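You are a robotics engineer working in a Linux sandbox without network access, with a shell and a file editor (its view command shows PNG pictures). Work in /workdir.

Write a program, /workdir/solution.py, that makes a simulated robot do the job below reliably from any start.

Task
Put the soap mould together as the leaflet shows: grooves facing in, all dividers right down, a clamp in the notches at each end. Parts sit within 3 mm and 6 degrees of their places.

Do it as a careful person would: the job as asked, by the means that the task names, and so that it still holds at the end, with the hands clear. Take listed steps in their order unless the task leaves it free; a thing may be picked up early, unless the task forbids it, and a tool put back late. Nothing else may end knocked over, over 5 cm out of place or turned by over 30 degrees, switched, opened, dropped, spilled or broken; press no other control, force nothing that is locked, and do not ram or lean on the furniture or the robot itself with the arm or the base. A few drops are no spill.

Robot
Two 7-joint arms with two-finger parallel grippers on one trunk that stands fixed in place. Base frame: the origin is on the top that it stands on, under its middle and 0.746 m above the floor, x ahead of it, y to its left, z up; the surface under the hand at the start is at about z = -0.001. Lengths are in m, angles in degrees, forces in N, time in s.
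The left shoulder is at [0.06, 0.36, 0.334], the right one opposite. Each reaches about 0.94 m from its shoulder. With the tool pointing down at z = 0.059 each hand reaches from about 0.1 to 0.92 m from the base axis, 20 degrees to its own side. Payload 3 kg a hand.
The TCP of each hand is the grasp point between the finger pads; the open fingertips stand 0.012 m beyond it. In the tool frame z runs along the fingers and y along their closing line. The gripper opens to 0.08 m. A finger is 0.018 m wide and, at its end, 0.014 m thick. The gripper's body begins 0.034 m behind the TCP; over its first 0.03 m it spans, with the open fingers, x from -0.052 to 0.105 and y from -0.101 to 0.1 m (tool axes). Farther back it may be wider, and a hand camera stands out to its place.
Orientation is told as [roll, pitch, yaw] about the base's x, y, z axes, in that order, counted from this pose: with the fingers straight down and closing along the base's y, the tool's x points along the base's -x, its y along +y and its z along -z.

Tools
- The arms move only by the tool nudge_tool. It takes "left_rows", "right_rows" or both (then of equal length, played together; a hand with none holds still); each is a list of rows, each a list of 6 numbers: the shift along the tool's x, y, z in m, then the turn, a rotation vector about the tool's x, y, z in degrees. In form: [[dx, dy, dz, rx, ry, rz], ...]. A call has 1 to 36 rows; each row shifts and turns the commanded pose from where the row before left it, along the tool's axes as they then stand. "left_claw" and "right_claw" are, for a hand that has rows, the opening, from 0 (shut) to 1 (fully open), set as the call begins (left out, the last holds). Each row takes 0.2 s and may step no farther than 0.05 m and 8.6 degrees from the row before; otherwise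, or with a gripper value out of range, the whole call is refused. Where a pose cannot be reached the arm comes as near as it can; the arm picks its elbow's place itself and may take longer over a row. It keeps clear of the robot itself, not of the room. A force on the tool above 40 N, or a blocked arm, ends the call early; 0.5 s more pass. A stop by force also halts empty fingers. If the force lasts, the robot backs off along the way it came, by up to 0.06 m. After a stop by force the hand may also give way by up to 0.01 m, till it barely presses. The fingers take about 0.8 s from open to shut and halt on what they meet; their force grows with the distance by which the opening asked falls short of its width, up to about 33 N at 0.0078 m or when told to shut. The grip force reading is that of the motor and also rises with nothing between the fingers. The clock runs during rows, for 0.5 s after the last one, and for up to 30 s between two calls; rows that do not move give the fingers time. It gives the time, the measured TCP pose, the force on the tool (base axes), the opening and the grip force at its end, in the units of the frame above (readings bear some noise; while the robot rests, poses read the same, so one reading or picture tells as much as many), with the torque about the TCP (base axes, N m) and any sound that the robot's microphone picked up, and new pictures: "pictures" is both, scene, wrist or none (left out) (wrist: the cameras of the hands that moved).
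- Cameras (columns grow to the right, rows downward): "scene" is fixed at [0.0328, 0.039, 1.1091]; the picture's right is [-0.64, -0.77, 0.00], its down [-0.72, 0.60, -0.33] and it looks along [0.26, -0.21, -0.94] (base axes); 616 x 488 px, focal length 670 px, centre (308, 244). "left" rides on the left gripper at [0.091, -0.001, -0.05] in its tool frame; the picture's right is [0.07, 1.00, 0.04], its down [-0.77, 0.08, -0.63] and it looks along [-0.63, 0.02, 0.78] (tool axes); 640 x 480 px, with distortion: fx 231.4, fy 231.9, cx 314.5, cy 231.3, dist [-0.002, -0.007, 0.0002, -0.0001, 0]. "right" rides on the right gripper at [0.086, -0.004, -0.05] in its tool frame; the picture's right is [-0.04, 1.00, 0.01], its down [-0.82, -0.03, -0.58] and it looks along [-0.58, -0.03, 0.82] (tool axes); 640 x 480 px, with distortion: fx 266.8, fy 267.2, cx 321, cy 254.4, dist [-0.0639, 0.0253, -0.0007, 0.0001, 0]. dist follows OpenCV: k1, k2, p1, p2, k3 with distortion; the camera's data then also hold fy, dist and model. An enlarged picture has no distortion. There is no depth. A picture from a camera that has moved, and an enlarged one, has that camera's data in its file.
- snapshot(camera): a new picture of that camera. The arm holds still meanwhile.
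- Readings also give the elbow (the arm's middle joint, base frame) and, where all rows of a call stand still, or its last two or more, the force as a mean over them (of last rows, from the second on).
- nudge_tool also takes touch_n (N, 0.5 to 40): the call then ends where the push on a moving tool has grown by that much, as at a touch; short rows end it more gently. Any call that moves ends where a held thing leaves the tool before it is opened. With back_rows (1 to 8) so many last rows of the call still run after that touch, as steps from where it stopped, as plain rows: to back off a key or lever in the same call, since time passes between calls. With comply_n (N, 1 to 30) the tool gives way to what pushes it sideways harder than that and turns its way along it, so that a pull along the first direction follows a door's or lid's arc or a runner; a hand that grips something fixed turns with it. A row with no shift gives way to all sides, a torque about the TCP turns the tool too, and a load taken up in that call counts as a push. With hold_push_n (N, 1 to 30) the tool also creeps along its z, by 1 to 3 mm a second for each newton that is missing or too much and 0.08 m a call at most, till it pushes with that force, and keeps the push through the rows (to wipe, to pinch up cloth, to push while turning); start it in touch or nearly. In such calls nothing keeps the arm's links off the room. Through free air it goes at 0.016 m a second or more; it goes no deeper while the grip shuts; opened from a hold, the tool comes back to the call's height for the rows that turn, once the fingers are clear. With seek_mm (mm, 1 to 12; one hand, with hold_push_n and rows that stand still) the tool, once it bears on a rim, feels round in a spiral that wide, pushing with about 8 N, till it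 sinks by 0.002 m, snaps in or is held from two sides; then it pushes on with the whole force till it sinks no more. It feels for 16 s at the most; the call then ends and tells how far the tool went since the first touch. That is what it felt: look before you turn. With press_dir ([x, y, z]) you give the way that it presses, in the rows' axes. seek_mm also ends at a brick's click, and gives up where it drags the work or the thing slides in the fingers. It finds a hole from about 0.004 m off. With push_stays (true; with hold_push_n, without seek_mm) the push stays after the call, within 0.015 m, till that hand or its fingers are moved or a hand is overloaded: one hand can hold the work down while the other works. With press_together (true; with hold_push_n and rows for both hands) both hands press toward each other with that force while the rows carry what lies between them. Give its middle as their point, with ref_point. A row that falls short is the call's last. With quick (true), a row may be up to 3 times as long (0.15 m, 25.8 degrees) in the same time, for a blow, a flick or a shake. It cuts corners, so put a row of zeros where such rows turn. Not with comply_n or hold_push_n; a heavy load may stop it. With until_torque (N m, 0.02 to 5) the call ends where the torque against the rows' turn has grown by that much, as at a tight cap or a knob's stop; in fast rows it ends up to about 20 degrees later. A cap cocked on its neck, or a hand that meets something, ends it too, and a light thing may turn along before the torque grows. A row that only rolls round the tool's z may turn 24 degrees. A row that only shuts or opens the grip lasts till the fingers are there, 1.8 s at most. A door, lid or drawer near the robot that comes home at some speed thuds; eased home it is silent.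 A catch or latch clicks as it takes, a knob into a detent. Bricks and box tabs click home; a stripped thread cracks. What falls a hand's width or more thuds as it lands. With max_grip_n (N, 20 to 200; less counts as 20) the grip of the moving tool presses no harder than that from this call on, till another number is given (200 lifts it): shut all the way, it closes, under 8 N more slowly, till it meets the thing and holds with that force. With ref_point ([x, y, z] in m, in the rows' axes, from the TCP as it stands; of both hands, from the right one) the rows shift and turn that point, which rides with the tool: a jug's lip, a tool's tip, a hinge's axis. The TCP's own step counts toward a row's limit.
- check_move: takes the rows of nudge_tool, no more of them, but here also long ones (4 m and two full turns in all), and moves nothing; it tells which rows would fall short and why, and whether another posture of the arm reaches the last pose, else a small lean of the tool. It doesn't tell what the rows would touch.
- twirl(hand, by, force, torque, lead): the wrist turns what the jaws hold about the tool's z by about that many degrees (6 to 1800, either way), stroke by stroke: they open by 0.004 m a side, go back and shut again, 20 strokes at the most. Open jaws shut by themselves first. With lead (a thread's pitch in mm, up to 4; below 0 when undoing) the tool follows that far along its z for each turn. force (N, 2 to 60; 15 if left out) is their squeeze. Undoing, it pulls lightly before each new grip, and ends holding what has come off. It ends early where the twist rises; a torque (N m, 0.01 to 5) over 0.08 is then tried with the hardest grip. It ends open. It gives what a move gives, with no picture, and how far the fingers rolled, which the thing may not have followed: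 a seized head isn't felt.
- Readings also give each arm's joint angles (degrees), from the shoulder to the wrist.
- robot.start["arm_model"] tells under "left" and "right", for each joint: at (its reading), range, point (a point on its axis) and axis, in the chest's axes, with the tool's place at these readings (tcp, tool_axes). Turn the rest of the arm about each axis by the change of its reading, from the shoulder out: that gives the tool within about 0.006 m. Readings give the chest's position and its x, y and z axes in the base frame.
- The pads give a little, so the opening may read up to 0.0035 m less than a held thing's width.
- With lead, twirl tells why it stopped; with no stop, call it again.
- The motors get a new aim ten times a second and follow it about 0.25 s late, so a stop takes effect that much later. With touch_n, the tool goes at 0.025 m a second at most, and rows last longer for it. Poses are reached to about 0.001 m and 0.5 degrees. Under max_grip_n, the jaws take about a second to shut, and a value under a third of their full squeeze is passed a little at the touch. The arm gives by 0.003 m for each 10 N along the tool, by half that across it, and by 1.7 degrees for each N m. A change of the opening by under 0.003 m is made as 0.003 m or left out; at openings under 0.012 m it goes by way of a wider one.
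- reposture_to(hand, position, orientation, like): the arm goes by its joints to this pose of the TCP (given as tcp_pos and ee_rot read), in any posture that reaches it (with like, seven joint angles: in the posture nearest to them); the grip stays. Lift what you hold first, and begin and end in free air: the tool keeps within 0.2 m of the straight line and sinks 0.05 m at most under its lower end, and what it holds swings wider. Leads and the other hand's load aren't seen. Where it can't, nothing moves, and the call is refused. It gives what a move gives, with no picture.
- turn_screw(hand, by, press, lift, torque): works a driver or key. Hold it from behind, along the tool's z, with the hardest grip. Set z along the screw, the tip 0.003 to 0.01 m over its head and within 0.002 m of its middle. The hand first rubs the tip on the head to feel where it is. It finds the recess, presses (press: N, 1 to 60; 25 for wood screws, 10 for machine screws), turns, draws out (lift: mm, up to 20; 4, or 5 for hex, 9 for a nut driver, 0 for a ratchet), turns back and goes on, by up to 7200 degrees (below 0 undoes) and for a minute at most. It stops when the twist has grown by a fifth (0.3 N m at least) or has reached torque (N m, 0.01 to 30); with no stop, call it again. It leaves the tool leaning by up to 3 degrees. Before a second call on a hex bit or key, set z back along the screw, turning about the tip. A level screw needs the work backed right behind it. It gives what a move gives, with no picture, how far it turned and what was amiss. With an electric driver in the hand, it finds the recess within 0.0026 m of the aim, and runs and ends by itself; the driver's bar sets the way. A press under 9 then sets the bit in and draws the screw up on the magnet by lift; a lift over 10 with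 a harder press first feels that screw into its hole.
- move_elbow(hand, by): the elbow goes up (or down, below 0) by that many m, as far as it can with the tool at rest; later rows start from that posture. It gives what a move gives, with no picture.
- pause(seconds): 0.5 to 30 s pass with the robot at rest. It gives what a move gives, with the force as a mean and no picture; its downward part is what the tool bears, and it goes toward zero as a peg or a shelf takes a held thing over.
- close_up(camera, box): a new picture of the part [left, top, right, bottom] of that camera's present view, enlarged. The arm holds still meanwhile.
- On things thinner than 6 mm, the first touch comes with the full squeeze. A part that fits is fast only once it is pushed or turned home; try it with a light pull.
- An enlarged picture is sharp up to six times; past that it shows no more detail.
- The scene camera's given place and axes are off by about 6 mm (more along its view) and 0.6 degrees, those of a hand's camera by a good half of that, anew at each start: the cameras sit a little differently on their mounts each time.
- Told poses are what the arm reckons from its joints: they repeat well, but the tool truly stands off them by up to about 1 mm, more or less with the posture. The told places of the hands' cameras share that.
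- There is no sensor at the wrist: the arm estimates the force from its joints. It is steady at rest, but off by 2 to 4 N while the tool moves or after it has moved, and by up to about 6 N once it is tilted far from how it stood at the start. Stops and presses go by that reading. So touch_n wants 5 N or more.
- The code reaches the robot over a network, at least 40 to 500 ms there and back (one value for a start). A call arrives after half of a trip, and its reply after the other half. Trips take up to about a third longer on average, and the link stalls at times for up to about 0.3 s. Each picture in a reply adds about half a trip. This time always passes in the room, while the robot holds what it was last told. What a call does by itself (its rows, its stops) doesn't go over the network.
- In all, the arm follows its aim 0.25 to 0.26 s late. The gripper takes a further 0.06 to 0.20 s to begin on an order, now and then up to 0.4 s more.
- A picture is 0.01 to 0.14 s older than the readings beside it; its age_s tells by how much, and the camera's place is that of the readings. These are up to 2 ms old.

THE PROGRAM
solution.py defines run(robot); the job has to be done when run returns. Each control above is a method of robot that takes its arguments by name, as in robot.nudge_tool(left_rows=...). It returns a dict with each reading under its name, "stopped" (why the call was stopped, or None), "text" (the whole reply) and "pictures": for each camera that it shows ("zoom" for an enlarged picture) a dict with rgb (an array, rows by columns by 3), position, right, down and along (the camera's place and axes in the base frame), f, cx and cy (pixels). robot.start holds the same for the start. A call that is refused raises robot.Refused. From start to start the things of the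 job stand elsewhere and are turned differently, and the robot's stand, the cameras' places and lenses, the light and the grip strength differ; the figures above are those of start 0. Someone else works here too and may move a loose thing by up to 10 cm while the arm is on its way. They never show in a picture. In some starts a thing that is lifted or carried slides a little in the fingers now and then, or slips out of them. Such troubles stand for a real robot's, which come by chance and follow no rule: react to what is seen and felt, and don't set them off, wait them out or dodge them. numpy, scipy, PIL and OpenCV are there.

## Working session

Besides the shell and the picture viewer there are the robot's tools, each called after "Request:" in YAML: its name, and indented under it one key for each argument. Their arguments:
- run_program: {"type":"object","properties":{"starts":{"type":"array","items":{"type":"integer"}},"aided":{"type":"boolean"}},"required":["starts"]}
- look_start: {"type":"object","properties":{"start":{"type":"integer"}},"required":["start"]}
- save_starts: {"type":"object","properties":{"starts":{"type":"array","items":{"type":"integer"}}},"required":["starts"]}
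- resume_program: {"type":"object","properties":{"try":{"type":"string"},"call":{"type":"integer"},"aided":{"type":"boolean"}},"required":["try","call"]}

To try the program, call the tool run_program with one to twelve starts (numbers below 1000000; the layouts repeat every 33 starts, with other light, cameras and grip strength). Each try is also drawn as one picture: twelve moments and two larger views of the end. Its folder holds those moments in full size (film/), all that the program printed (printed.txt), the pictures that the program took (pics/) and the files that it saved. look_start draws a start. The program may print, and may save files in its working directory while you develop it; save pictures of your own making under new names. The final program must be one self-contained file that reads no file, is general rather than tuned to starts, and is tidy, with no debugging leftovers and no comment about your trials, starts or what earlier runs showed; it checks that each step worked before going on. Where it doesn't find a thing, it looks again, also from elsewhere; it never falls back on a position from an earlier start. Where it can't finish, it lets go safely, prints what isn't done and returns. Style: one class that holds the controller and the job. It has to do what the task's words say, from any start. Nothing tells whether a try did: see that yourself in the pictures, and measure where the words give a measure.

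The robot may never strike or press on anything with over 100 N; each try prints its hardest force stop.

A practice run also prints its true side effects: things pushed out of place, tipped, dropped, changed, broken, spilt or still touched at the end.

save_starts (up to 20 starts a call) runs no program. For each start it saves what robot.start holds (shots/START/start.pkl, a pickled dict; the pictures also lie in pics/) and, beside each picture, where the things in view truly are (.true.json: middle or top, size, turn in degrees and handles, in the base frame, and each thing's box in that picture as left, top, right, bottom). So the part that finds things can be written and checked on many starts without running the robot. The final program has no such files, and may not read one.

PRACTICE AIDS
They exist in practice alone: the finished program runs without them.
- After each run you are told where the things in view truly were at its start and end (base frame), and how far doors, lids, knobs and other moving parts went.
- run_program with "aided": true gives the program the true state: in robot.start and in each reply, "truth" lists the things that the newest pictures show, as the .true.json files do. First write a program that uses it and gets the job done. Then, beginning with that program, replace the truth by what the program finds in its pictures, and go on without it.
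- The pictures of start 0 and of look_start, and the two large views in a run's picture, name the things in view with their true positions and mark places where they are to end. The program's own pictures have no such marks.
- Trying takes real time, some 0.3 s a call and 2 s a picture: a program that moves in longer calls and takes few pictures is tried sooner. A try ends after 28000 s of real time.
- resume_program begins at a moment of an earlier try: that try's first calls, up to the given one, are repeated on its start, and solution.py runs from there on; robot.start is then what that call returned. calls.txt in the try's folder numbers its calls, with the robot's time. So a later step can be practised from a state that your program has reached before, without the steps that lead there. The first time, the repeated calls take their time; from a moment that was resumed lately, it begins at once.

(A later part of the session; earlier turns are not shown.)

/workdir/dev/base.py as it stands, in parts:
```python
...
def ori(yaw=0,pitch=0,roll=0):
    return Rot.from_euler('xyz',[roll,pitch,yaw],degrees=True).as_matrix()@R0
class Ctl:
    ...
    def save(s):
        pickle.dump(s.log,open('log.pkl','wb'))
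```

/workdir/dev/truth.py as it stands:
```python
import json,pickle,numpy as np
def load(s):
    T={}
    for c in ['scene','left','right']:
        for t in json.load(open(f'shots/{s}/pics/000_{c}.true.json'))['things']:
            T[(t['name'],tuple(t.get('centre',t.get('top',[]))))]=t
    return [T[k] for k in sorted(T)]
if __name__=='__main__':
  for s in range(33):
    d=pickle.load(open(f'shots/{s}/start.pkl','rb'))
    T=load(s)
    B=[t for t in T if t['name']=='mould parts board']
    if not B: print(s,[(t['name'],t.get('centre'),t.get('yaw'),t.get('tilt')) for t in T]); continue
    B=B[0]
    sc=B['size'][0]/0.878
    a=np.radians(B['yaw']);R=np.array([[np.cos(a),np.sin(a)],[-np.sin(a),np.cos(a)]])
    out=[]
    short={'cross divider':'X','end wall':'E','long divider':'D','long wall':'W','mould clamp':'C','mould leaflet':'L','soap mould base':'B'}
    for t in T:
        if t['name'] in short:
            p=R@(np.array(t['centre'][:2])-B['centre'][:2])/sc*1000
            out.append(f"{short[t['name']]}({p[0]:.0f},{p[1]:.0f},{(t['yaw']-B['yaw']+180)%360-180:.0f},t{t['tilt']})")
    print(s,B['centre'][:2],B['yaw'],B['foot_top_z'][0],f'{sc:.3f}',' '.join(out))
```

Request:
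run_program:
  starts: [2]
  aided: true

```text
start 2: the program ran to its end; ended at 30 s after 31 calls; force stops 0; side effects: none; picture: runs/004_start2/film.png
truly, at the start (base frame, m): soap mould base middle [0.329, -0.147, 0.017], turned -75.0 degrees; long wall middle [0.276, 0.145, 0.032], turned 103.0 degrees; end wall middle [0.358, -0.328, 0.028], turned 13.0 degrees; mould clamp middle [0.428, -0.508, 0.021], turned 98.0 degrees; long wall middle [0.228, 0.134, 0.032], turned -77.0 degrees; end wall middle [0.367, -0.366, 0.028], turned -167.0 degrees; mould clamp middle [0.375, -0.602, 0.01], turned 66.0 degrees; long divider middle [0.331, 0.148, 0.032], turned -77.0 degrees; cross divider middle [0.375, -0.401, 0.032], turned 13.0 degrees; cross divider middle [0.383, -0.435, 0.032], turned 13.0 degrees; cross divider middle [0.392, -0.469, 0.032], turned 13.0 degrees; mould leaflet middle [0.572, -0.093, 0.129], turned -77.0 degrees; carboy pump middle [0.968, -0.051, 0.259], slid to -0.0 (shut 0.0, open 0.03); mould parts board middle [0.345, -0.147, 0.008], turned -77.0 degrees
truly, at the end (base frame, m): soap mould base middle [0.329, -0.147, 0.017], turned -75.0 degrees; long wall middle [0.276, 0.145, 0.032], turned 103.0 degrees; end wall middle [0.358, -0.328, 0.028], turned 13.0 degrees; mould clamp middle [0.428, -0.508, 0.021], turned 98.0 degrees; long wall middle [0.228, 0.134, 0.032], turned -77.0 degrees; end wall middle [0.367, -0.366, 0.028], turned -167.0 degrees; mould clamp middle [0.375, -0.602, 0.01], turned 66.0 degrees; long divider middle [0.331, 0.148, 0.032], turned -77.0 degrees; cross divider middle [0.375, -0.401, 0.032], turned 13.0 degrees; cross divider middle [0.383, -0.435, 0.032],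 turned 13.0 degrees; cross divider middle [0.392, -0.469, 0.032], turned 13.0 degrees
truly, parts that move: carboy pump slides from 0 (shut) to 30 (open) mm: -0 at the start, -0 to -0 on the way, -0 at the end
ght': array([-0.2064,  0.9738,  0.0953]), 'down': array([0.7833, 0.1061, 0.6126]), 'along': array([ 0.5864,  0.201 , -0.7847]), 'f': 611.5, 'cx': 548.9, 'cy': 378.2, 'age_s': 0.032, 'rgb': (480, 640, 3)} ['stopped', '2.53 times; it has an f, cx and cy of its own', 'truth'] 0.66
pic 16 ends [300, 100, 540, 280] {'position': array([ 0.284 , -0.3989,  0.1703]), 'right': array([-0.2063,  0.9738,  0.0953]), 'down': array([0.7832, 0.106 , 0.6127]), 'along': array([ 0.5865,  0.201 , -0.7846]), 'f': 603.0, 'cx': 13.3, 'cy': 377.4, 'age_s': 0.049, 'rgb': (480, 640, 3)} ['stopped', '2.49 times; it has an f, cx and cy of its own', 'truth'] 0.62
move right [ 0.38 -0.45  0.12] err [-0.3  0.2 -0.2] [0.17 0.14 0.2 ] F [-0.3, 1.3, 0.6] w 0.08 None [36.4, -14.6, -60.9, 166.8, -32.3, 24.1, -96.9] t 25.9
pic 17 ends None {'position': array([ 0.3989, -0.5365,  0.1701]), 'right': array([-0.9739, -0.2053,  0.097 ]), 'down': array([-0.104 ,  0.7833,  0.6129]), 'along': array([-0.2019,  0.5868, -0.7841]), 'f': 241.9, 'cx': 305.4, 'cy': 241.6, 'fy': 242.1, 'dist': array([-0.079 ,  0.0252, -0.0003, -0.0016,  0.    ]), 'model': 'radial', 'age_s': 0.021, 'rgb': (480, 640, 3)} ['stopped', 'taken', 'truth'] 0.88
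pic 18 ends [180, 100, 460, 310] {'position': array([ 0.3988, -0.5365,  0.1701]), 'right': array([-0.9741, -0.2042,  0.0969]), 'down': array([-0.1033,  0.7835,  0.6127]), 'along': array([-0.2011,  0.5868, -0.7843]), 'f': 527.8, 'cx': 284.1, 'cy': 324.9, 'age_s': 0.039, 'rgb': (480, 640, 3)} ['stopped', '2.18 times; it has an f, cx and cy of its own', 'truth'] 0.65
move right [ 0.4  -0.6   0.07] err [-0.1 -0.2 -0.5] [-0.05 -0.22  0.1 ] F [-1.5, 1.7, 0.3] w 0.08 None [89.8, -20.1, -133.4, 149.9, -43.1, 21.3, -107.4] t 28.8
pic 19 ends None {'position': array([ 0.418 , -0.6864,  0.1202]), 'right': array([-0.9743, -0.2053,  0.0924]), 'down': array([-0.1079,  0.786 ,  0.6086]), 'along': array([-0.1976,  0.5831, -0.788 ]), 'f': 241.9, 'cx': 305.4, 'cy': 241.6, 'fy': 242.1, 'dist': array([-0.079 ,  0.0252, -0.0003, -0.0016,  0.    ]), 'model': 'radial', 'age_s': 0.026, 'rgb': (480, 640, 3)} ['stopped', 'taken', 'truth'] 0.84
pic 20 ends [180, 100, 460, 310] {'position': array([ 0.418 , -0.6863,  0.1203]), 'right': array([-0.9744, -0.2049,  0.0921]), 'down': array([-0.1078,  0.7859,  0.6087]), 'along': array([-0.1972,  0.5833, -0.788 ]), 'f': 527.8, 'cx': 284.1, 'cy': 324.9, 'age_s': 0.05, 'rgb': (480, 640, 3)} ['stopped', '2.18 times; it has an f, cx and cy of its own', 'truth'] 0.75
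```

```bash
cd /workdir && ls runs/004_start2 runs/004_start2/pics; cut -c1-420 runs/004_start2/printed.txt | head -70; cat runs/004_start2/calls.txt | cut -c1-200 | head -10
```

```text
runs/004_start2:
calls.txt
film
film.png
log.pkl
pics
printed.txt
solution.py

runs/004_start2/pics:
000_left.json
000_left.png
000_right.json
000_right.png
000_scene.json
000_scene.png
001_zoom.json
001_zoom.png
002_scene.json
002_scene.png
005_left.json
005_left.png
006_zoom.json
006_zoom.png
007_zoom.json
007_zoom.png
008_zoom.json
008_zoom.png
009_zoom.json
009_zoom.png
012_left.json
012_left.png
013_zoom.json
013_zoom.png
014_zoom.json
014_zoom.png
017_left.json
017_left.png
018_zoom.json
018_zoom.png
019_zoom.json
019_zoom.png
021_left.json
021_left.png
022_zoom.json
022_zoom.png
026_right.json
026_right.png
027_zoom.json
027_zoom.png
028_zoom.json
028_zoom.png
031_right.json
031_right.png
032_zoom.json
032_zoom.png
034_right.json
034_right.png
035_zoom.json
035_zoom.png
pic 0 leaf [80, 0, 400, 250] {'position': array([-0.024 , -0.0748,  1.0764]), 'right': array([-0.2331, -0.9724,  0.    ]), 'down': array([-0.912 ,  0.2187, -0.3471]), 'along': array([ 0.3375, -0.0809, -0.9378]), 'f': 1220.2, 'cx': 438.9, 'cy': 469.7, 'age_s': 0.072, 'rgb': (488, 616, 3)} ['stopped', '1.92 times; it has an f, cx and cy of its own', 'truth'] 0.55
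taken
move left [ 0.45 -0.09  0.36] err [-0.8 -0.1 -0.1] [-0.02  0.1  -0.1 ] F [-0.3, -0.3, 0.1] w 0.08 None [46.1, 7.1, 3.2, 105.4, -0.4, 67.5, 62.3] t 2.5
clock: 2.5
left_tcp_pos: [0.4492, -0.0901, 0.3599]
left_ee_rot: [0.0, 0.1, 12.9]
left_ft_force: [-0.3, -0.3, 0.1]
left_torque: [0.11, -0.04, 0.16]
left_gripper_width: 0.08
left_grasp_force: 0.1
left_joint angles: [46.1, 7.1, 3.2, 105.4, -0.4, 67.5, 62.3]
left_elbow: [0.1401, 0.2703, 0.637]
right_tcp_pos: [0.3444, -0.4942, 0.2629]
right_ee_rot: [0.1, 0.1, 0.1]
right_ft_force: [-0.4, 0.4, 0.3]
right_torque: [-0.03, -0.03, 0.04]
right_gripper_width: 0.08
right_grasp_force: 0.0
right_joint angles: [5.6, -43.9, -32.8, 163.7, -26.2, 58.2, -4.8]
right_elbow: [-0.1041, -0.4211, 0.6102]
left joints allow a turn about the tool's z of: [270.0, -50.0]
chest position: [0.0, -0.0, 0.334]
chest axes: [[1.0, 0.0, 0.0], [0.0, 1.0, 0.0], [0.0, 0.0, 1.0]]
move left [ 0.4  -0.12  0.25] err [-0.5 -0.5  0.1] [ 0.11 -0.08  0.03] F [0.5, -0.6, 0.2] w 0.08 None [53.9, 10.0, 4.9, 120.5, -27.9, 46.7, 90.5] t 4.0
pic 1 leaf None {'position': array([ 0.3031, -0.1409,  0.2673]), 'right': array([-0.1534,  0.988 ,  0.0172]), 'down': array([0.5907, 0.0777, 0.8032]), 'along': array([ 0.7922,  0.1334, -0.5955]), 'f': 267.3, 'cx': 316.7, 'cy': 233.8, 'fy': 267.0, 'dist': array([-0.0678,  0.0019, -0.0008,  0.0013,  0.    ]), 'model': 'radial', 'age_s': 0.022, 'rgb': (480, 640, 3)} ['stopped', 'taken', 'truth'] 0.98
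pic 2 leaf [100, 60, 340, 240] {'position': array([ 0.3032, -0.1408,  0.2675]), 'right': array([-0.1533,  0.988 ,  0.0173]), 'down': array([0.5912, 0.0777, 0.8028]), 'along': array([ 0.7918,  0.1333, -0.5959]), 'f': 652.0, 'cx': 580.5, 'cy': 463.6, 'age_s': 0.05, 'rgb': (480, 640, 3)} ['stopped', '2.44 times; it has an f, cx and cy of its own', 'truth'] 0.6
pic 3 leaf [300, 60, 540, 240] {'position': array([ 0.3032, -0.1408,  0.2675]), 'right': array([-0.1534,  0.988 ,  0.0173]), 'down': array([0.5912, 0.0777, 0.8028]), 'along': array([ 0.7918,  0.1334, -0.596 ]), 'f': 653.8, 'cx': 43.8, 'cy': 463.6, 'age_s': 0.03, 'rgb': (480, 640, 3)} ['stopped', '2.45 times; it has an f, cx and cy of its own', 'truth'] 0.59
pic 4 leaf [100, 200, 340, 380] {'position': array([ 0.3032, -0.1408,  0.2675]), 'right': array([-0.1533,  0.988 ,  0.0173]), 'down': array([0.5913, 0.0776, 0.8028]), 'along': array([ 0.7918,  0.1333, -0.596 ]), 'f': 659.8, 'cx': 581.0, 'cy': 87.6, 'age_s': 0.034, 'rgb': (480, 640, 3)} ['stopped', '2.47 times; it has an f, cx and cy of its own', 'truth'] 0.57
pic 5 leaf [300, 200, 540, 380] {'position': array([ 0.3032, -0.1408,  0.2675]), 'right': array([-0.1533,  0.988 ,  0.0174]), 'down': array([0.5913, 0.0776, 0.8027]), 'along': array([ 0.7918,  0.1334, -0.596 ]), 'f': 661.8, 'cx': 42.9, 'cy': 87.5, 'age_s': 0.051, 'rgb': (480, 640, 3)} ['stopped', '2.48 times; it has an f, cx and cy of its own', 'truth'] 0.61
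move left [0.26 0.14 0.12] err [-0.6  0.  -0.7] [ 0.02 -0.1  -0.3 ] F [0.2, -0.5, 0.1] w 0.08 None [72.5, -15.7, -32.4, 173.8, -24.0, 21.0, 76.4] t 9.0
pic 6 walls None {'position': array([0.1746, 0.1223, 0.1691]), 'right': array([-0.149 ,  0.9888, -0.0104]), 'down': array([0.8223, 0.1297, 0.5542]), 'along': array([ 0.5493,  0.074 , -0.8323]), 'f': 267.3, 'cx': 316.7, 'cy': 233.8, 'fy': 267.0, 'dist': array([-0.0678,  0.0019, -0.0008,  0.0013,  0.    ]), 'model': 'radial', 'age_s': 0.027, 'rgb': (480, 640, 3)} ['stopped', 'taken', 'truth'] 0.75
pic 7 walls [100, 60, 340, 240] {'position': array([0.1748, 0.1222, 0.1692]), 'right': array([-0.1493,  0.9888, -0.0103]), 'down': array([0.8224, 0.1299, 0.554 ]), 'along': array([ 0.549 ,  0.0742, -0.8325]), 'f': 652.0, 'cx': 580.5, 'cy': 463.6, 'age_s': 0.028, 'rgb': (480, 640, 3)} ['stopped', '2.44 times; it has an f, cx and cy of its own', 'truth'] 0.65
pic 8 walls [300, 60, 540, 240] {'position': array([0.1748, 0.1223, 0.1692]), 'right': array([-0.1494,  0.9887, -0.0103]), 'down': array([0.8224, 0.13  , 0.554 ]), 'along': array([ 0.549 ,  0.0743, -0.8325]), 'f': 653.8, 'cx': 43.8, 'cy': 463.6, 'age_s': 0.032, 'rgb': (480, 640, 3)} ['stopped', '2.45 times; it has an f, cx and cy of its own', 'truth'] 0.61
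move left [0.28 0.1  0.12] err [ 0.4 -0.1 -0.1] [-0.14  0.17 -0.1 ] F [0.4, -0.7, 0.1] w 0.08 None [95.0, -10.6, -51.2, 166.2, -22.0, 22.0, -12.3] t 13.3
pic 9 walls None {'position': array([0.262 , 0.185 , 0.1698]), 'right': array([ 0.9885,  0.1511, -0.0106]), 'down': array([ 0.1318, -0.823 ,  0.5527]), 'along': array([ 0.0748, -0.5477, -0.8334]), 'f': 267.3, 'cx': 316.7, 'cy': 233.8, 'fy': 267.0, 'dist': array([-0.0678,  0.0019, -0.0008,  0.0013,  0.    ]), 'model': 'radial', 'age_s': 0.048, 'rgb': (480, 640, 3)} ['stopped', 'taken', 'truth'] 0.93
pic 10 walls [200, 0, 440, 180] {'position': array([0.262 , 0.1849, 0.1698]), 'right': array([ 0.9884,  0.1518, -0.0105]), 'down': array([ 0.1323, -0.8228,  0.5527]), 'along': array([ 0.0752, -0.5477, -0.8334]), 'f': 647.3, 'cx': 312.5, 'cy': 610.6, 'age_s': 0.025, 'rgb': (480, 640, 3)} ['stopped', '2.42 times; it has an f, cx and cy of its own', 'truth'] 0.61
pic 11 walls [200, 150, 440, 330] {'position': array([0.262 , 0.1849, 0.1698]), 'right': array([ 0.9884,  0.1519, -0.0105]), 'down': array([ 0.1324, -0.8228,  0.5527]), 'along': array([ 0.0753, -0.5476, -0.8334]), 'f': 695.7, 'cx': 311.7, 'cy': 222.7, 'age_s': 0.039, 'rgb': (480, 640, 3)} ['stopped', '2.60 times; it has an f, cx and cy of its own', 'truth'] 0.63
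move left [ 0.33 -0.1   0.12] err [-0.7 -0.4 -0.4] [ 0.08  0.12 -0.1 ] F [0.3, 0.0, -0.2] w 0.08 None [100.8, 23.3, -39.8, 129.6, 26.3, 35.1, -35.7] t 16.5
pic 12 base None {'position': array([ 0.3113, -0.0157,  0.1696]), 'right': array([ 0.9884,  0.1516, -0.0117]), 'down': array([ 0.1328, -0.823 ,  0.5523]), 'along': array([ 0.0741, -0.5474, -0.8335]), 'f': 267.3, 'cx': 316.7, 'cy': 233.8, 'fy': 267.0, 'dist': array([-0.0678,  0.0019, -0.0008,  0.0013,  0.    ]), 'model': 'radial', 'age_s': 0.043, 'rgb': (480, 640, 3)} ['stopped', 'taken', 'truth'] 0.72
pic 13 base [100, 0, 340, 180] {'position': array([ 0.3113, -0.0156,  0.1695]), 'right': array([ 0.9884,  0.152 , -0.0112]), 'down': array([ 0.1328, -0.8229,  0.5524]), 'along': array([ 0.0748, -0.5474, -0.8335]), 'f': 607.4, 'cx': 572.5, 'cy': 602.5, 'age_s': 0.05, 'rgb': (480, 640, 3)} ['stopped', '2.27 times; it has an f, cx and cy of its own', 'truth'] 0.6
move left [0.33 0.25 0.25] err [-1.1 -1.4 -1.1] [-0.4  0.1  0.2] F [-0.3, -1.3, -0.8] w 0.08 None [60.5, -53.3, -42.3, 167.5, -36.9, 62.8, 51.1] t 19.9
move right [ 0.37 -0.38  0.12] err [ 0.2 -0.4 -0.3] [-0.12  0.07  0.2 ] F [-0.7, 1.0, 0.9] w 0.08 None [23.4, -13.4, -33.5, 171.5, -21.3, 21.1, -2.6] t 21.7
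pic 14 ends None {'position': array([ 0.2841, -0.3989,  0.1703]), 'right': array([-0.2066,  0.9738,  0.0949]), 'down': array([0.7836, 0.1066, 0.6122]), 'along': array([ 0.586 ,  0.2008, -0.7851]), 'f': 241.9, 'cx': 305.4, 'cy': 241.6, 'fy': 242.1, 'dist': array([-0.079 ,  0.0252, -0.0003, -0.0016,  0.    ]), 'model': 'radial', 'age_s': 0.038, 'rgb': (480, 640, 3)} ['stopped', 'taken', 'truth'] 0.74
pic 15 ends [100, 100, 340, 280] {'position': array([ 0.284 , -0.3989,  0.1703]), 'right': array([-0.2064,  0.9738,  0.0953]), 'down': array([0.7833, 0.1061, 0.6126]), 'along': array([ 0.5864,  0.201 , -0.7847]), 'f': 611.5, 'cx': 548.9, 'cy': 378.2, 'age_s': 0.032, 'rgb': (480, 640, 3)} ['stopped', '2.53 times; it has an f, cx and cy of its own', 'truth'] 0.66
pic 16 ends [300, 100, 540, 280] {'position': array([ 0.284 , -0.3989,  0.1703]), 'right': array([-0.2063,  0.9738,  0.0953]), 'down': array([0.7832, 0.106 , 0.6127]), 'along': array([ 0.5865,  0.201 , -0.7846]), 'f': 603.0, 'cx': 13.3, 'cy': 377.4, 'age_s': 0.049, 'rgb': (480, 640, 3)} ['stopped', '2.49 times; it has an f, cx and cy of its own', 'truth'] 0.62
move right [ 0.38 -0.45  0.12] err [-0.3  0.2 -0.2] [0.17 0.14 0.2 ] F [-0.3, 1.3, 0.6] w 0.08 None [36.4, -14.6, -60.9, 166.8, -32.3, 24.1, -96.9] t 25.9
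pic 17 ends None {'position': array([ 0.3989, -0.5365,  0.1701]), 'right': array([-0.9739, -0.2053,  0.097 ]), 'down': array([-0.104 ,  0.7833,  0.6129]), 'along': array([-0.2019,  0.5868, -0.7841]), 'f': 241.9, 'cx': 305.4, 'cy': 241.6, 'fy': 242.1, 'dist': array([-0.079 ,  0.0252, -0.0003, -0.0016,  0.    ]), 'model': 'radial', 'age_s': 0.021, 'rgb': (480, 640, 3)} ['stopped', 'taken', 'truth'] 0.88
pic 18 ends [180, 100, 460, 310] {'position': array([ 0.3988, -0.5365,  0.1701]), 'right': array([-0.9741, -0.2042,  0.0969]), 'down': array([-0.1033,  0.7835,  0.6127]), 'along': array([-0.2011,  0.5868, -0.7843]), 'f': 527.8, 'cx': 284.1, 'cy': 324.9, 'age_s': 0.039, 'rgb': (480, 640, 3)} ['stopped', '2.18 times; it has an f, cx and cy of its own', 'truth'] 0.65
move right [ 0.4  -0.6   0.07] err [-0.1 -0.2 -0.5] [-0.05 -0.22  0.1 ] F [-1.5, 1.7, 0.3] w 0.08 None [89.8, -20.1, -133.4, 149.9, -43.1, 21.3, -107.4] t 28.8
pic 19 ends None {'position': array([ 0.418 , -0.6864,  0.1202]), 'right': array([-0.9743, -0.2053,  0.0924]), 'down': array([-0.1079,  0.786 ,  0.6086]), 'along': array([-0.1976,  0.5831, -0.788 ]), 'f': 241.9, 'cx': 305.4, 'cy': 241.6, 'fy': 242.1, 'dist': array([-0.079 ,  0.0252, -0.0003, -0.0016,  0.    ]), 'model': 'radial', 'age_s': 0.026, 'rgb': (480, 640, 3)} ['stopped', 'taken', 'truth'] 0.84
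pic 20 ends [180, 100, 460, 310] {'position': array([ 0.418 , -0.6863,  0.1203]), 'right': array([-0.9744, -0.2049,  0.0921]), 'down': array([-0.1078,  0.7859,  0.6087]), 'along': array([-0.1972,  0.5833, -0.788 ]), 'f': 527.8, 'cx': 284.1, 'cy': 324.9, 'age_s': 0.05, 'rgb': (480, 640, 3)} ['stopped', '2.18 times; it has an f, cx and cy of its own', 'truth'] 0.75
1 0.1 s close_up
2 0.5 s snapshot
3 2.5 s nudge_tool
4 4.0 s nudge_tool
5 4.3 s snapshot
6 4.7 s close_up
7 5.1 s close_up
8 5.4 s close_up
9 5.8 s close_up
10 9.0 s nudge_tool
```

View /workdir/runs/004_start2/film.png

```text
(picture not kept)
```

```bash
cd /workdir && cat > dev/mont.py <<'E'
import sys
from PIL import Image
# usage: mont.py out cols rot files...
out,cols,rot=sys.argv[1],int(sys.argv[2]),int(sys.argv[3]); fs=sys.argv[4:]
ims=[Image.open(f).convert('RGB').rotate(rot) for f in fs]
w=max(i.width for i in ims);h=max(i.height for i in ims)
M=Image.new('RGB',(w*cols,h*((len(ims)+cols-1)//cols)))
for k,i in enumerate(ims): M.paste(i,((k%cols)*w,(k//cols)*h))
M.save(out)
E
cd runs/004_start2/pics; python3 /workdir/dev/mont.py /workdir/dev/a.png 2 180 009_zoom.png 008_zoom.png 007_zoom.png 006_zoom.png; python3 /workdir/dev/mont.py /workdir/dev/b.png 3 180 012_left.png 014_zoom.png 013_zoom.png 017_left.png 018_zoom.png 019_zoom.png;  python3 /workdir/dev/mont.py /workdir/dev/c.png 3 180 021_left.png 022_zoom.png 026_right.png 028_zoom.png 027_zoom.png 032_zoom.png
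```

```text
(no output)
```

View /workdir/dev/a.png

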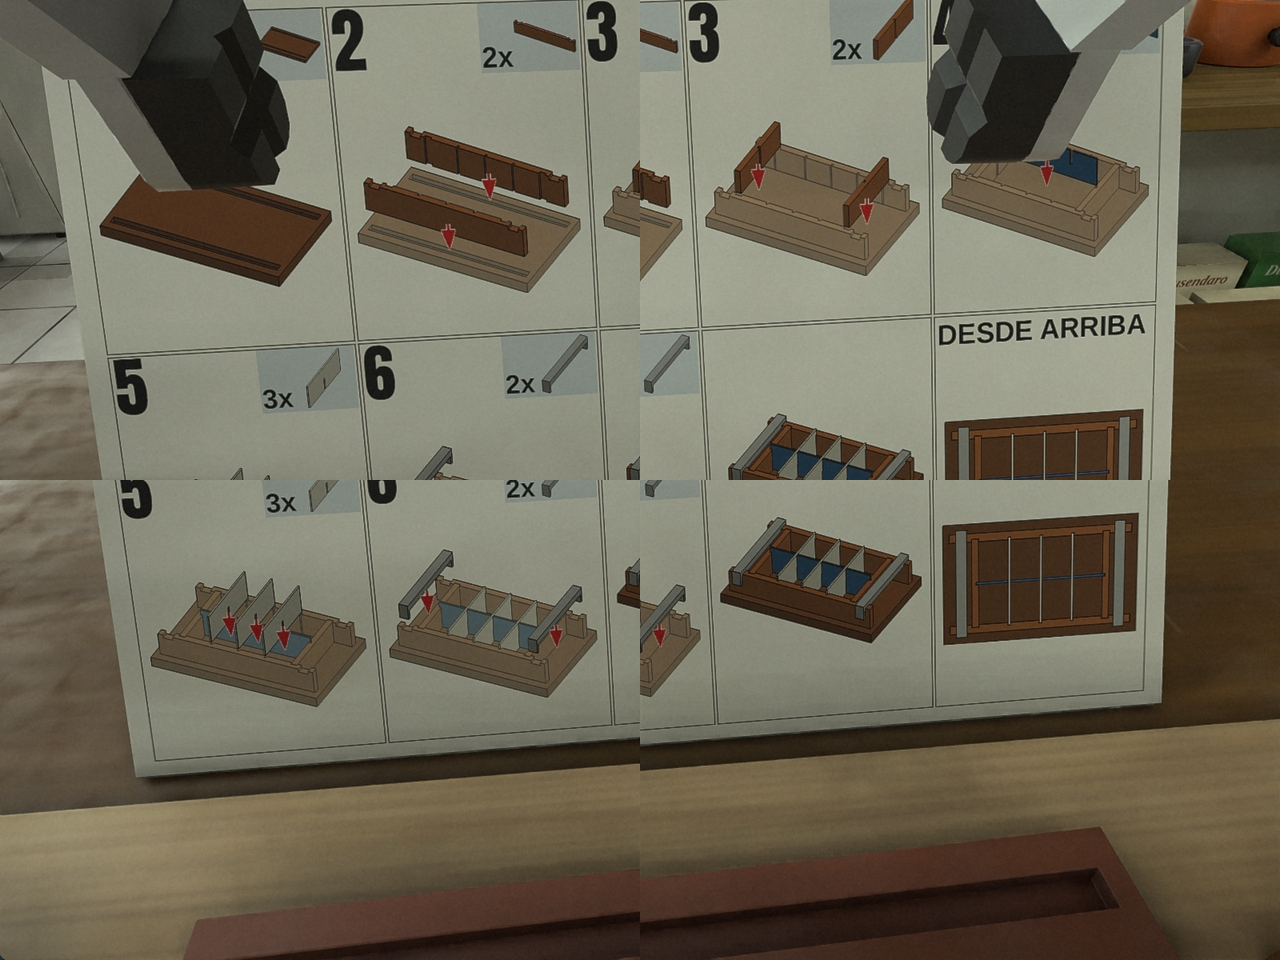

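View /workdir/dev/b.png

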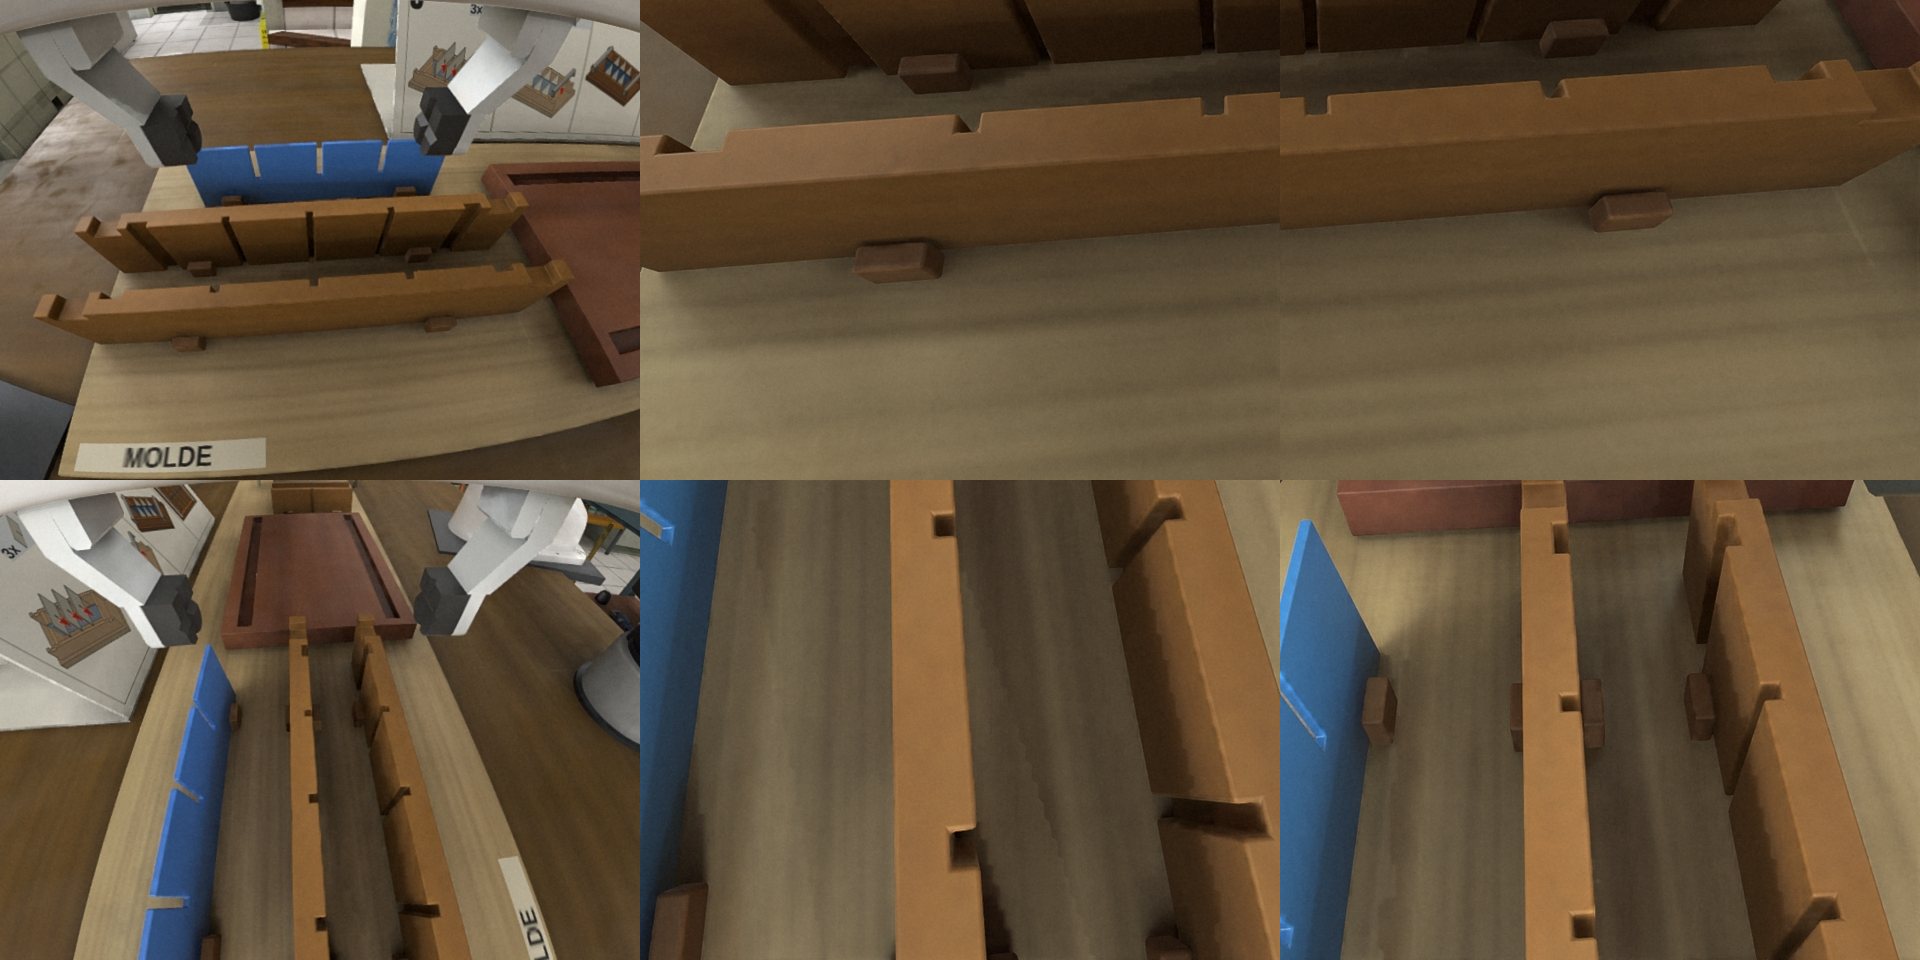

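View /workdir/dev/c.png

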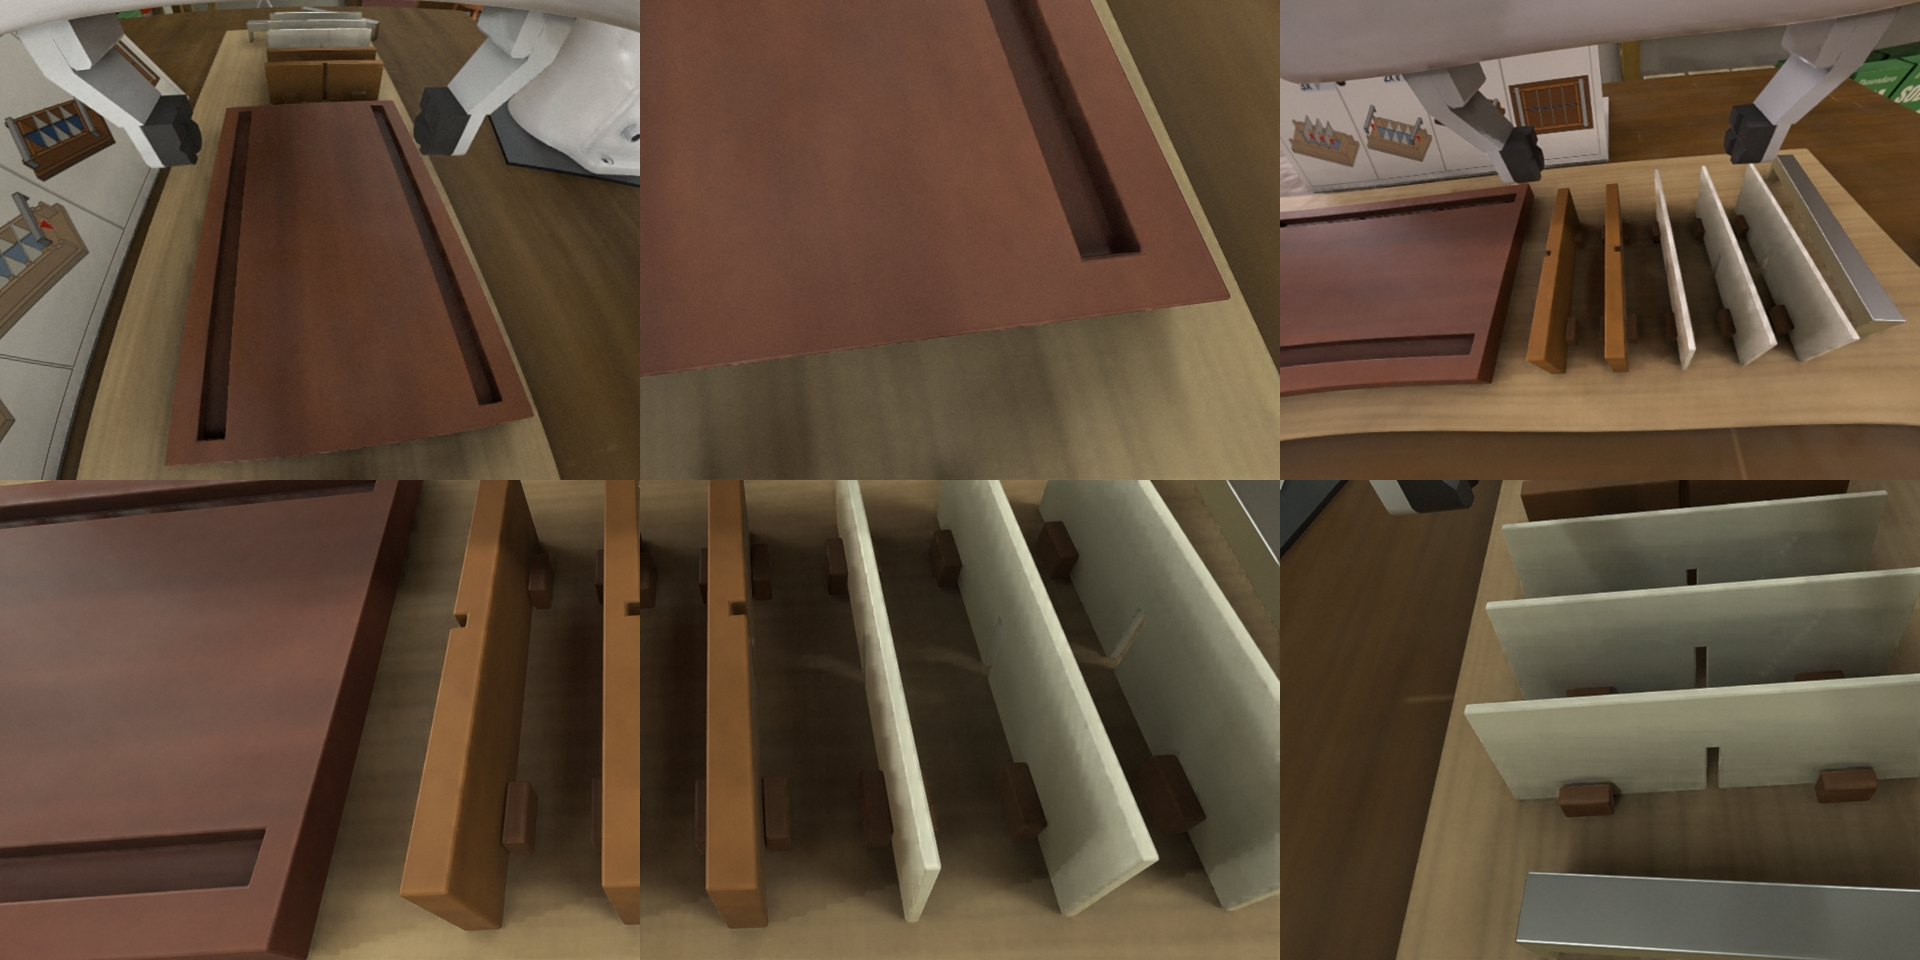

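```bash
cd /workdir && cat > dev/kin.py <<'E'
import numpy as np
LIM=np.array([[-164.0, 164.0], [-99.0, 99.0], [-164.0, 164.0], [6.0, 174.0], [-164.0, 164.0], [-33.0, 179.0], [-209.0, 119.0]])
SH={'left':np.array([0.06,0.36,0.334]),'right':np.array([0.06,-0.36,0.334])}
SG={'left':np.array([-1,1,-1,1,-1,1,-1.]),'right':np.ones(7)}
UP=np.array([0.0825,0,0.316]);FORE=np.array([-0.0825,0,0.384]);HAND=np.array([-0.088,0,0.207])
def rot(ax,a):
    a=np.asarray(a,float);R=np.zeros(a.shape+(3,3));i,j=(ax+1)%3,(ax+2)%3
    R[...,ax,ax]=1;R[...,i,i]=R[...,j,j]=np.cos(a);R[...,j,i]=np.sin(a);R[...,i,j]=-np.sin(a);return R
def fk(h,q):
    a=np.radians(q)*SG[h];R=[np.eye(3)]
    for i in range(7): R.append(R[-1]@rot(2-i%2,a[...,i]))
    E=SH[h]+R[3]@UP;W=E+R[4]@FORE;return W+R[6]@HAND,R[7],E,W
def ik(h,p,R,step=2.):
    q7=np.radians(np.arange(LIM[6,0],LIM[6,1],step))*SG[h][6]
    R6=R@rot(2,-q7);v=p-R6@HAND-SH[h];d2=(v*v).sum(1)
    a,b=np.linalg.norm(UP),np.linalg.norm(FORE)
    out=[]
    with np.errstate(invalid='ignore'):
        q4=np.arccos((d2-a*a-b*b)/(2*a*b))+np.arctan2(UP[0],UP[2])-np.arctan2(FORE[0],FORE[2])
        u=rot(1,-q4)@UP+FORE
        w=np.einsum('nji,nj->ni',R6,v)
        for s in(1,-1):
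            q6=-np.arctan2(w[:,0],w[:,2])+s*np.arccos(u[:,2]/np.hypot(w[:,0],w[:,2]))
            w5=np.einsum('nij,nj->ni',rot(1,q6),w)
            q5=np.arctan2(0*q6,u[:,0])-np.arctan2(w5[:,1],w5[:,0])
            R3=R6@rot(1,-q6)@rot(2,-q5)@rot(1,-q4)
            for t in(1,-1):
                q=np.c_[np.arctan2(t*R3[:,1,2],t*R3[:,0,2]),t*np.arccos(R3[:,2,2]),np.arctan2(t*R3[:,2,1],-t*R3[:,2,0]),q4,q5,q6,q7]
                q[:,:6]=(q[:,:6]+np.pi)%(2*np.pi)-np.pi
                out.append(np.degrees(q)*SG[h])
    q=np.vstack(out)
    return q[((q>LIM[:,0])&(q<LIM[:,1])).all(1)]
E
cat > dev/t1.py <<'E'
import sys;sys.path.insert(0,'dev')
from kin import *;from base import *
np.set_printoptions(precision=3,suppress=True,linewidth=160)
print(fk('left',np.array([72.5, -15.7, -32.4, 173.8, -24.0, 21.0, 76.4])))
print(fk('right',np.array([89.8, -20.1, -133.4, 149.9, -43.1, 21.3, -107.4])))
for r in (0.14,0.17,0.2,0.23,0.26,0.29,0.35):
  for tilt in (0,10,20,30):
    q=ik('right',np.array([0.06+r,-0.36,0.05]),ori(0,tilt),1)
    if len(q):
        assert np.abs(fk('right',q)[0]-[0.06+r,-0.36,0.05]).max()<1e-6
        m=np.minimum(q-LIM[:,0],LIM[:,1]-q).min(1)
        n=np.abs(q[:,4])<100
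        print(r,tilt,len(q),'normal',(q[n][m[n].argmax()].round(0),m[n].max().round(1)) if n.any() else None,'flip',(q[~n][m[~n].argmax()].round(0),m[~n].max().round(1)) if (~n).any() else None)
from truth import load
for s in range(33):
    o=[]
    for t in load(s):
        if t['name'] in('cross divider','end wall','long divider','long wall','mould clamp'):
            c=np.array(t['centre'][:2]);d=[np.linalg.norm(c-SH[h][:2]) for h in SH]
            if min(d)<0.27:o.append(f"{t['name'][:1]}{t['name'].split()[1][0]}:{d[0]:.2f}/{d[1]:.2f}")
    print(s,*o)
E
python3 dev/t1.py
```

```text
(array([0.26, 0.14, 0.12]), array([[-0.975, -0.221,  0.003],
       [-0.221,  0.975, -0.002],
       [-0.003, -0.003, -1.   ]]), array([0.097, 0.391, 0.657]), array([0.22 , 0.219, 0.326]))
(array([ 0.399, -0.6  ,  0.069]), array([[ 0.226, -0.974,  0.002],
       [-0.974, -0.226, -0.   ],
       [ 0.001, -0.002, -1.   ]]), array([ 0.119, -0.522,  0.611]), array([ 0.311, -0.593,  0.276]))
0.14 0 39 normal None flip (array([   5.,    7.,    7.,  170.,  160.,   -3., -148.]), np.float64(3.5))
0.14 10 190 normal None flip (array([ -19.,   16.,   29.,  164.,  154.,  -13., -144.]), np.float64(9.7))
0.14 20 120 normal None flip (array([ -24.,   24.,   31.,  157.,  154.,  -24., -148.]), np.float64(9.3))
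0.14 30 52 normal (array([121.,  82., -71., 173.,  85.,  99., -51.]), np.float64(1.5)) flip (array([  17.,   31.,  -21.,  150., -163.,  -32., -200.]), np.float64(0.7))
0.17 0 91 normal None flip (array([  -2.,   10.,   14.,  166.,  155.,   -5., -144.]), np.float64(8.1))
0.17 10 190 normal None flip (array([ -24.,   18.,   34.,  160.,  150.,  -17., -141.]), np.float64(14.3))
0.17 20 88 normal None flip (array([ -22.,   26.,   27.,  152.,  158.,  -27., -153.]), np.float64(6.1))
0.17 30 140 normal (array([116.,  88., -72., 167.,  83., 102., -53.]), np.float64(6.7)) flip None
0.2 0 131 normal None flip (array([  -8.,   12.,   19.,  161.,  151.,   -8., -141.]), np.float64(12.7))
0.2 10 158 normal None flip (array([ -24.,   21.,   32.,  154.,  151.,  -20., -144.]), np.float64(12.7))
0.2 20 156 normal (array([114.,  71., -75., 169.,  84.,  81., -51.]), np.float64(4.8)) flip (array([ -19.,   28.,   23.,  146.,  161.,  -30., -158.]), np.float64(3.0))
0.2 30 215 normal (array([108.,  83., -74., 162.,  79.,  96., -53.]), np.float64(11.6)) flip None
0.23 0 239 normal (array([-47.,  21.,  64., 167.,  99., -19., -84.]), np.float64(6.5)) flip (array([ -14.,   15.,   25.,  157.,  146.,  -11., -137.]), np.float64(17.3))
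0.23 10 202 normal (array([116.,  74., -75., 170.,  94.,  78., -52.]), np.float64(3.9)) flip (array([ -22.,   23.,   29.,  148.,  154.,  -23., -149.]), np.float64(9.7))
0.23 20 215 normal (array([109.,  76., -76., 164.,  83.,  85., -52.]), np.float64(9.9)) flip (array([  16.,   30.,  -20.,  140., -164.,  -33., -198.]), np.float64(0.1))
0.23 30 217 normal (array([103.,  82., -75., 157.,  77.,  95., -53.]), np.float64(16.6)) flip None
0.26 0 321 normal (array([103.,  38., -74., 169.,  92.,  37., -59.]), np.float64(4.9)) flip (array([ -18.,   18.,   27.,  151.,  145.,  -15., -138.]), np.float64(18.2))
0.26 10 305 normal (array([114.,  89., -74., 165.,  97.,  91., -52.]), np.float64(8.7)) flip (array([ -20.,   26.,   25.,  142.,  157.,  -26., -154.]), np.float64(6.9))
0.26 20 209 normal (array([103.,  76., -76., 159.,  81.,  84., -52.]), np.float64(14.9)) flip None
0.26 30 215 normal (array([ 96.,  75., -76., 153.,  72.,  89., -51.]), np.float64(21.3)) flip None
0.29 0 365 normal (array([106.,  60., -75., 165.,  96.,  57., -57.]), np.float64(9.1)) flip (array([ -18.,   21.,   26.,  145.,  148.,  -18., -143.]), np.float64(15.1))
0.29 10 281 normal (array([106.,  83., -76., 160.,  93.,  85., -53.]), np.float64(13.9)) flip (array([ -17.,   28.,   22.,  136.,  160.,  -29., -158.]), np.float64(4.0))
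0.29 20 207 normal (array([ 99.,  78., -77., 154.,  80.,  86., -52.]), np.float64(20.1)) flip None
0.29 30 209 normal (array([ 91.,  71., -75., 148.,  68.,  85., -49.]), np.float64(26.1)) flip None
0.35 0 305 normal (array([ 96.,  63., -74., 155.,  92.,  59., -56.]), np.float64(18.9)) flip (array([102.,  84., -76., 156., 101.,  79., -54.]), np.float64(14.7))
0.35 10 201 normal (array([ 94.,  72., -76., 150.,  84.,  74., -52.]), np.float64(24.0)) flip None
0.35 20 199 normal (array([ 87.,  67., -75., 144.,  71.,  76., -48.]), np.float64(29.8)) flip None
0.35 30 199 normal (array([ 79.,  62., -71., 138.,  59.,  78., -43.]), np.float64(35.8)) flip None
0 cd:0.80/0.23 cd:0.77/0.22 cd:0.74/0.23 ew:0.70/0.23 ew:0.67/0.25 mc:0.93/0.26 mc:0.85/0.23
1 cd:0.57/0.26 lw:0.27/0.82 mc:0.73/0.19 mc:0.62/0.23
2
3 mc:0.62/0.19 mc:0.61/0.26
4 cd:0.77/0.22 cd:0.73/0.22 cd:0.70/0.23 ew:0.67/0.24 ew:0.63/0.26 lw:0.24/0.66 mc:0.81/0.21 mc:0.87/0.24
5 lw:0.26/0.56
6 cd:0.62/0.26 cd:0.65/0.27 lw:0.17/0.76 lw:0.22/0.78 mc:0.75/0.19 mc:0.69/0.22
7 lw:0.19/0.64 lw:0.23/0.67
8 cd:0.79/0.21 cd:0.75/0.21 cd:0.72/0.21 ew:0.68/0.22 ew:0.65/0.24 lw:0.25/0.64 mc:0.82/0.16 mc:0.91/0.25
9 cd:0.81/0.18 cd:0.78/0.18 cd:0.75/0.18 ew:0.71/0.19 ew:0.68/0.20 mc:0.92/0.22 mc:0.86/0.21
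10 lw:0.23/0.80
11 cd:0.58/0.25 lw:0.26/0.84 mc:0.61/0.21 mc:0.67/0.19
12 cd:0.62/0.27 lw:0.22/0.77 mc:0.73/0.18
13 cd:0.73/0.17 cd:0.70/0.18 cd:0.67/0.19 ew:0.64/0.21 ew:0.61/0.24 lw:0.26/0.64 mc:0.88/0.21 mc:0.78/0.17
14 lw:0.19/0.72 lw:0.26/0.74
15 lw:0.19/0.65 lw:0.23/0.67 mc:0.83/0.24
16 lw:0.18/0.66 lw:0.22/0.68
17 lw:0.24/0.58 lw:0.27/0.61
18 cd:0.77/0.18 cd:0.73/0.18 cd:0.70/0.19 ew:0.66/0.20 ew:0.63/0.22 lw:0.21/0.62 lw:0.25/0.64 mc:0.91/0.25 mc:0.81/0.21
19 cd:0.73/0.26 lw:0.19/0.69 lw:0.24/0.71 mc:0.77/0.24
20 lw:0.19/0.65 lw:0.23/0.67 mc:0.83/0.27
21 cd:0.63/0.26 lw:0.24/0.80 mc:0.76/0.22 mc:0.67/0.24
22 cd:0.68/0.22 cd:0.65/0.23 cd:0.61/0.25 lw:0.23/0.73 mc:0.74/0.20 mc:0.80/0.22
23 cd:0.75/0.27 lw:0.22/0.62 lw:0.26/0.64 mc:0.87/0.25
24 lw:0.18/0.66 lw:0.22/0.68 mc:0.82/0.25
25 lw:0.19/0.66 lw:0.23/0.68
26
27 mc:0.56/0.26 mc:0.66/0.22
28 cd:0.70/0.24 cd:0.67/0.26 lw:0.23/0.72 mc:0.82/0.22 mc:0.74/0.26
29 lw:0.20/0.72 lw:0.25/0.74 mc:0.83/0.24
30 ld:0.27/0.74 lw:0.17/0.72 lw:0.23/0.75 mc:0.73/0.26
31 lw:0.19/0.75 lw:0.24/0.76
32 lw:0.22/0.63 lw:0.26/0.65
```

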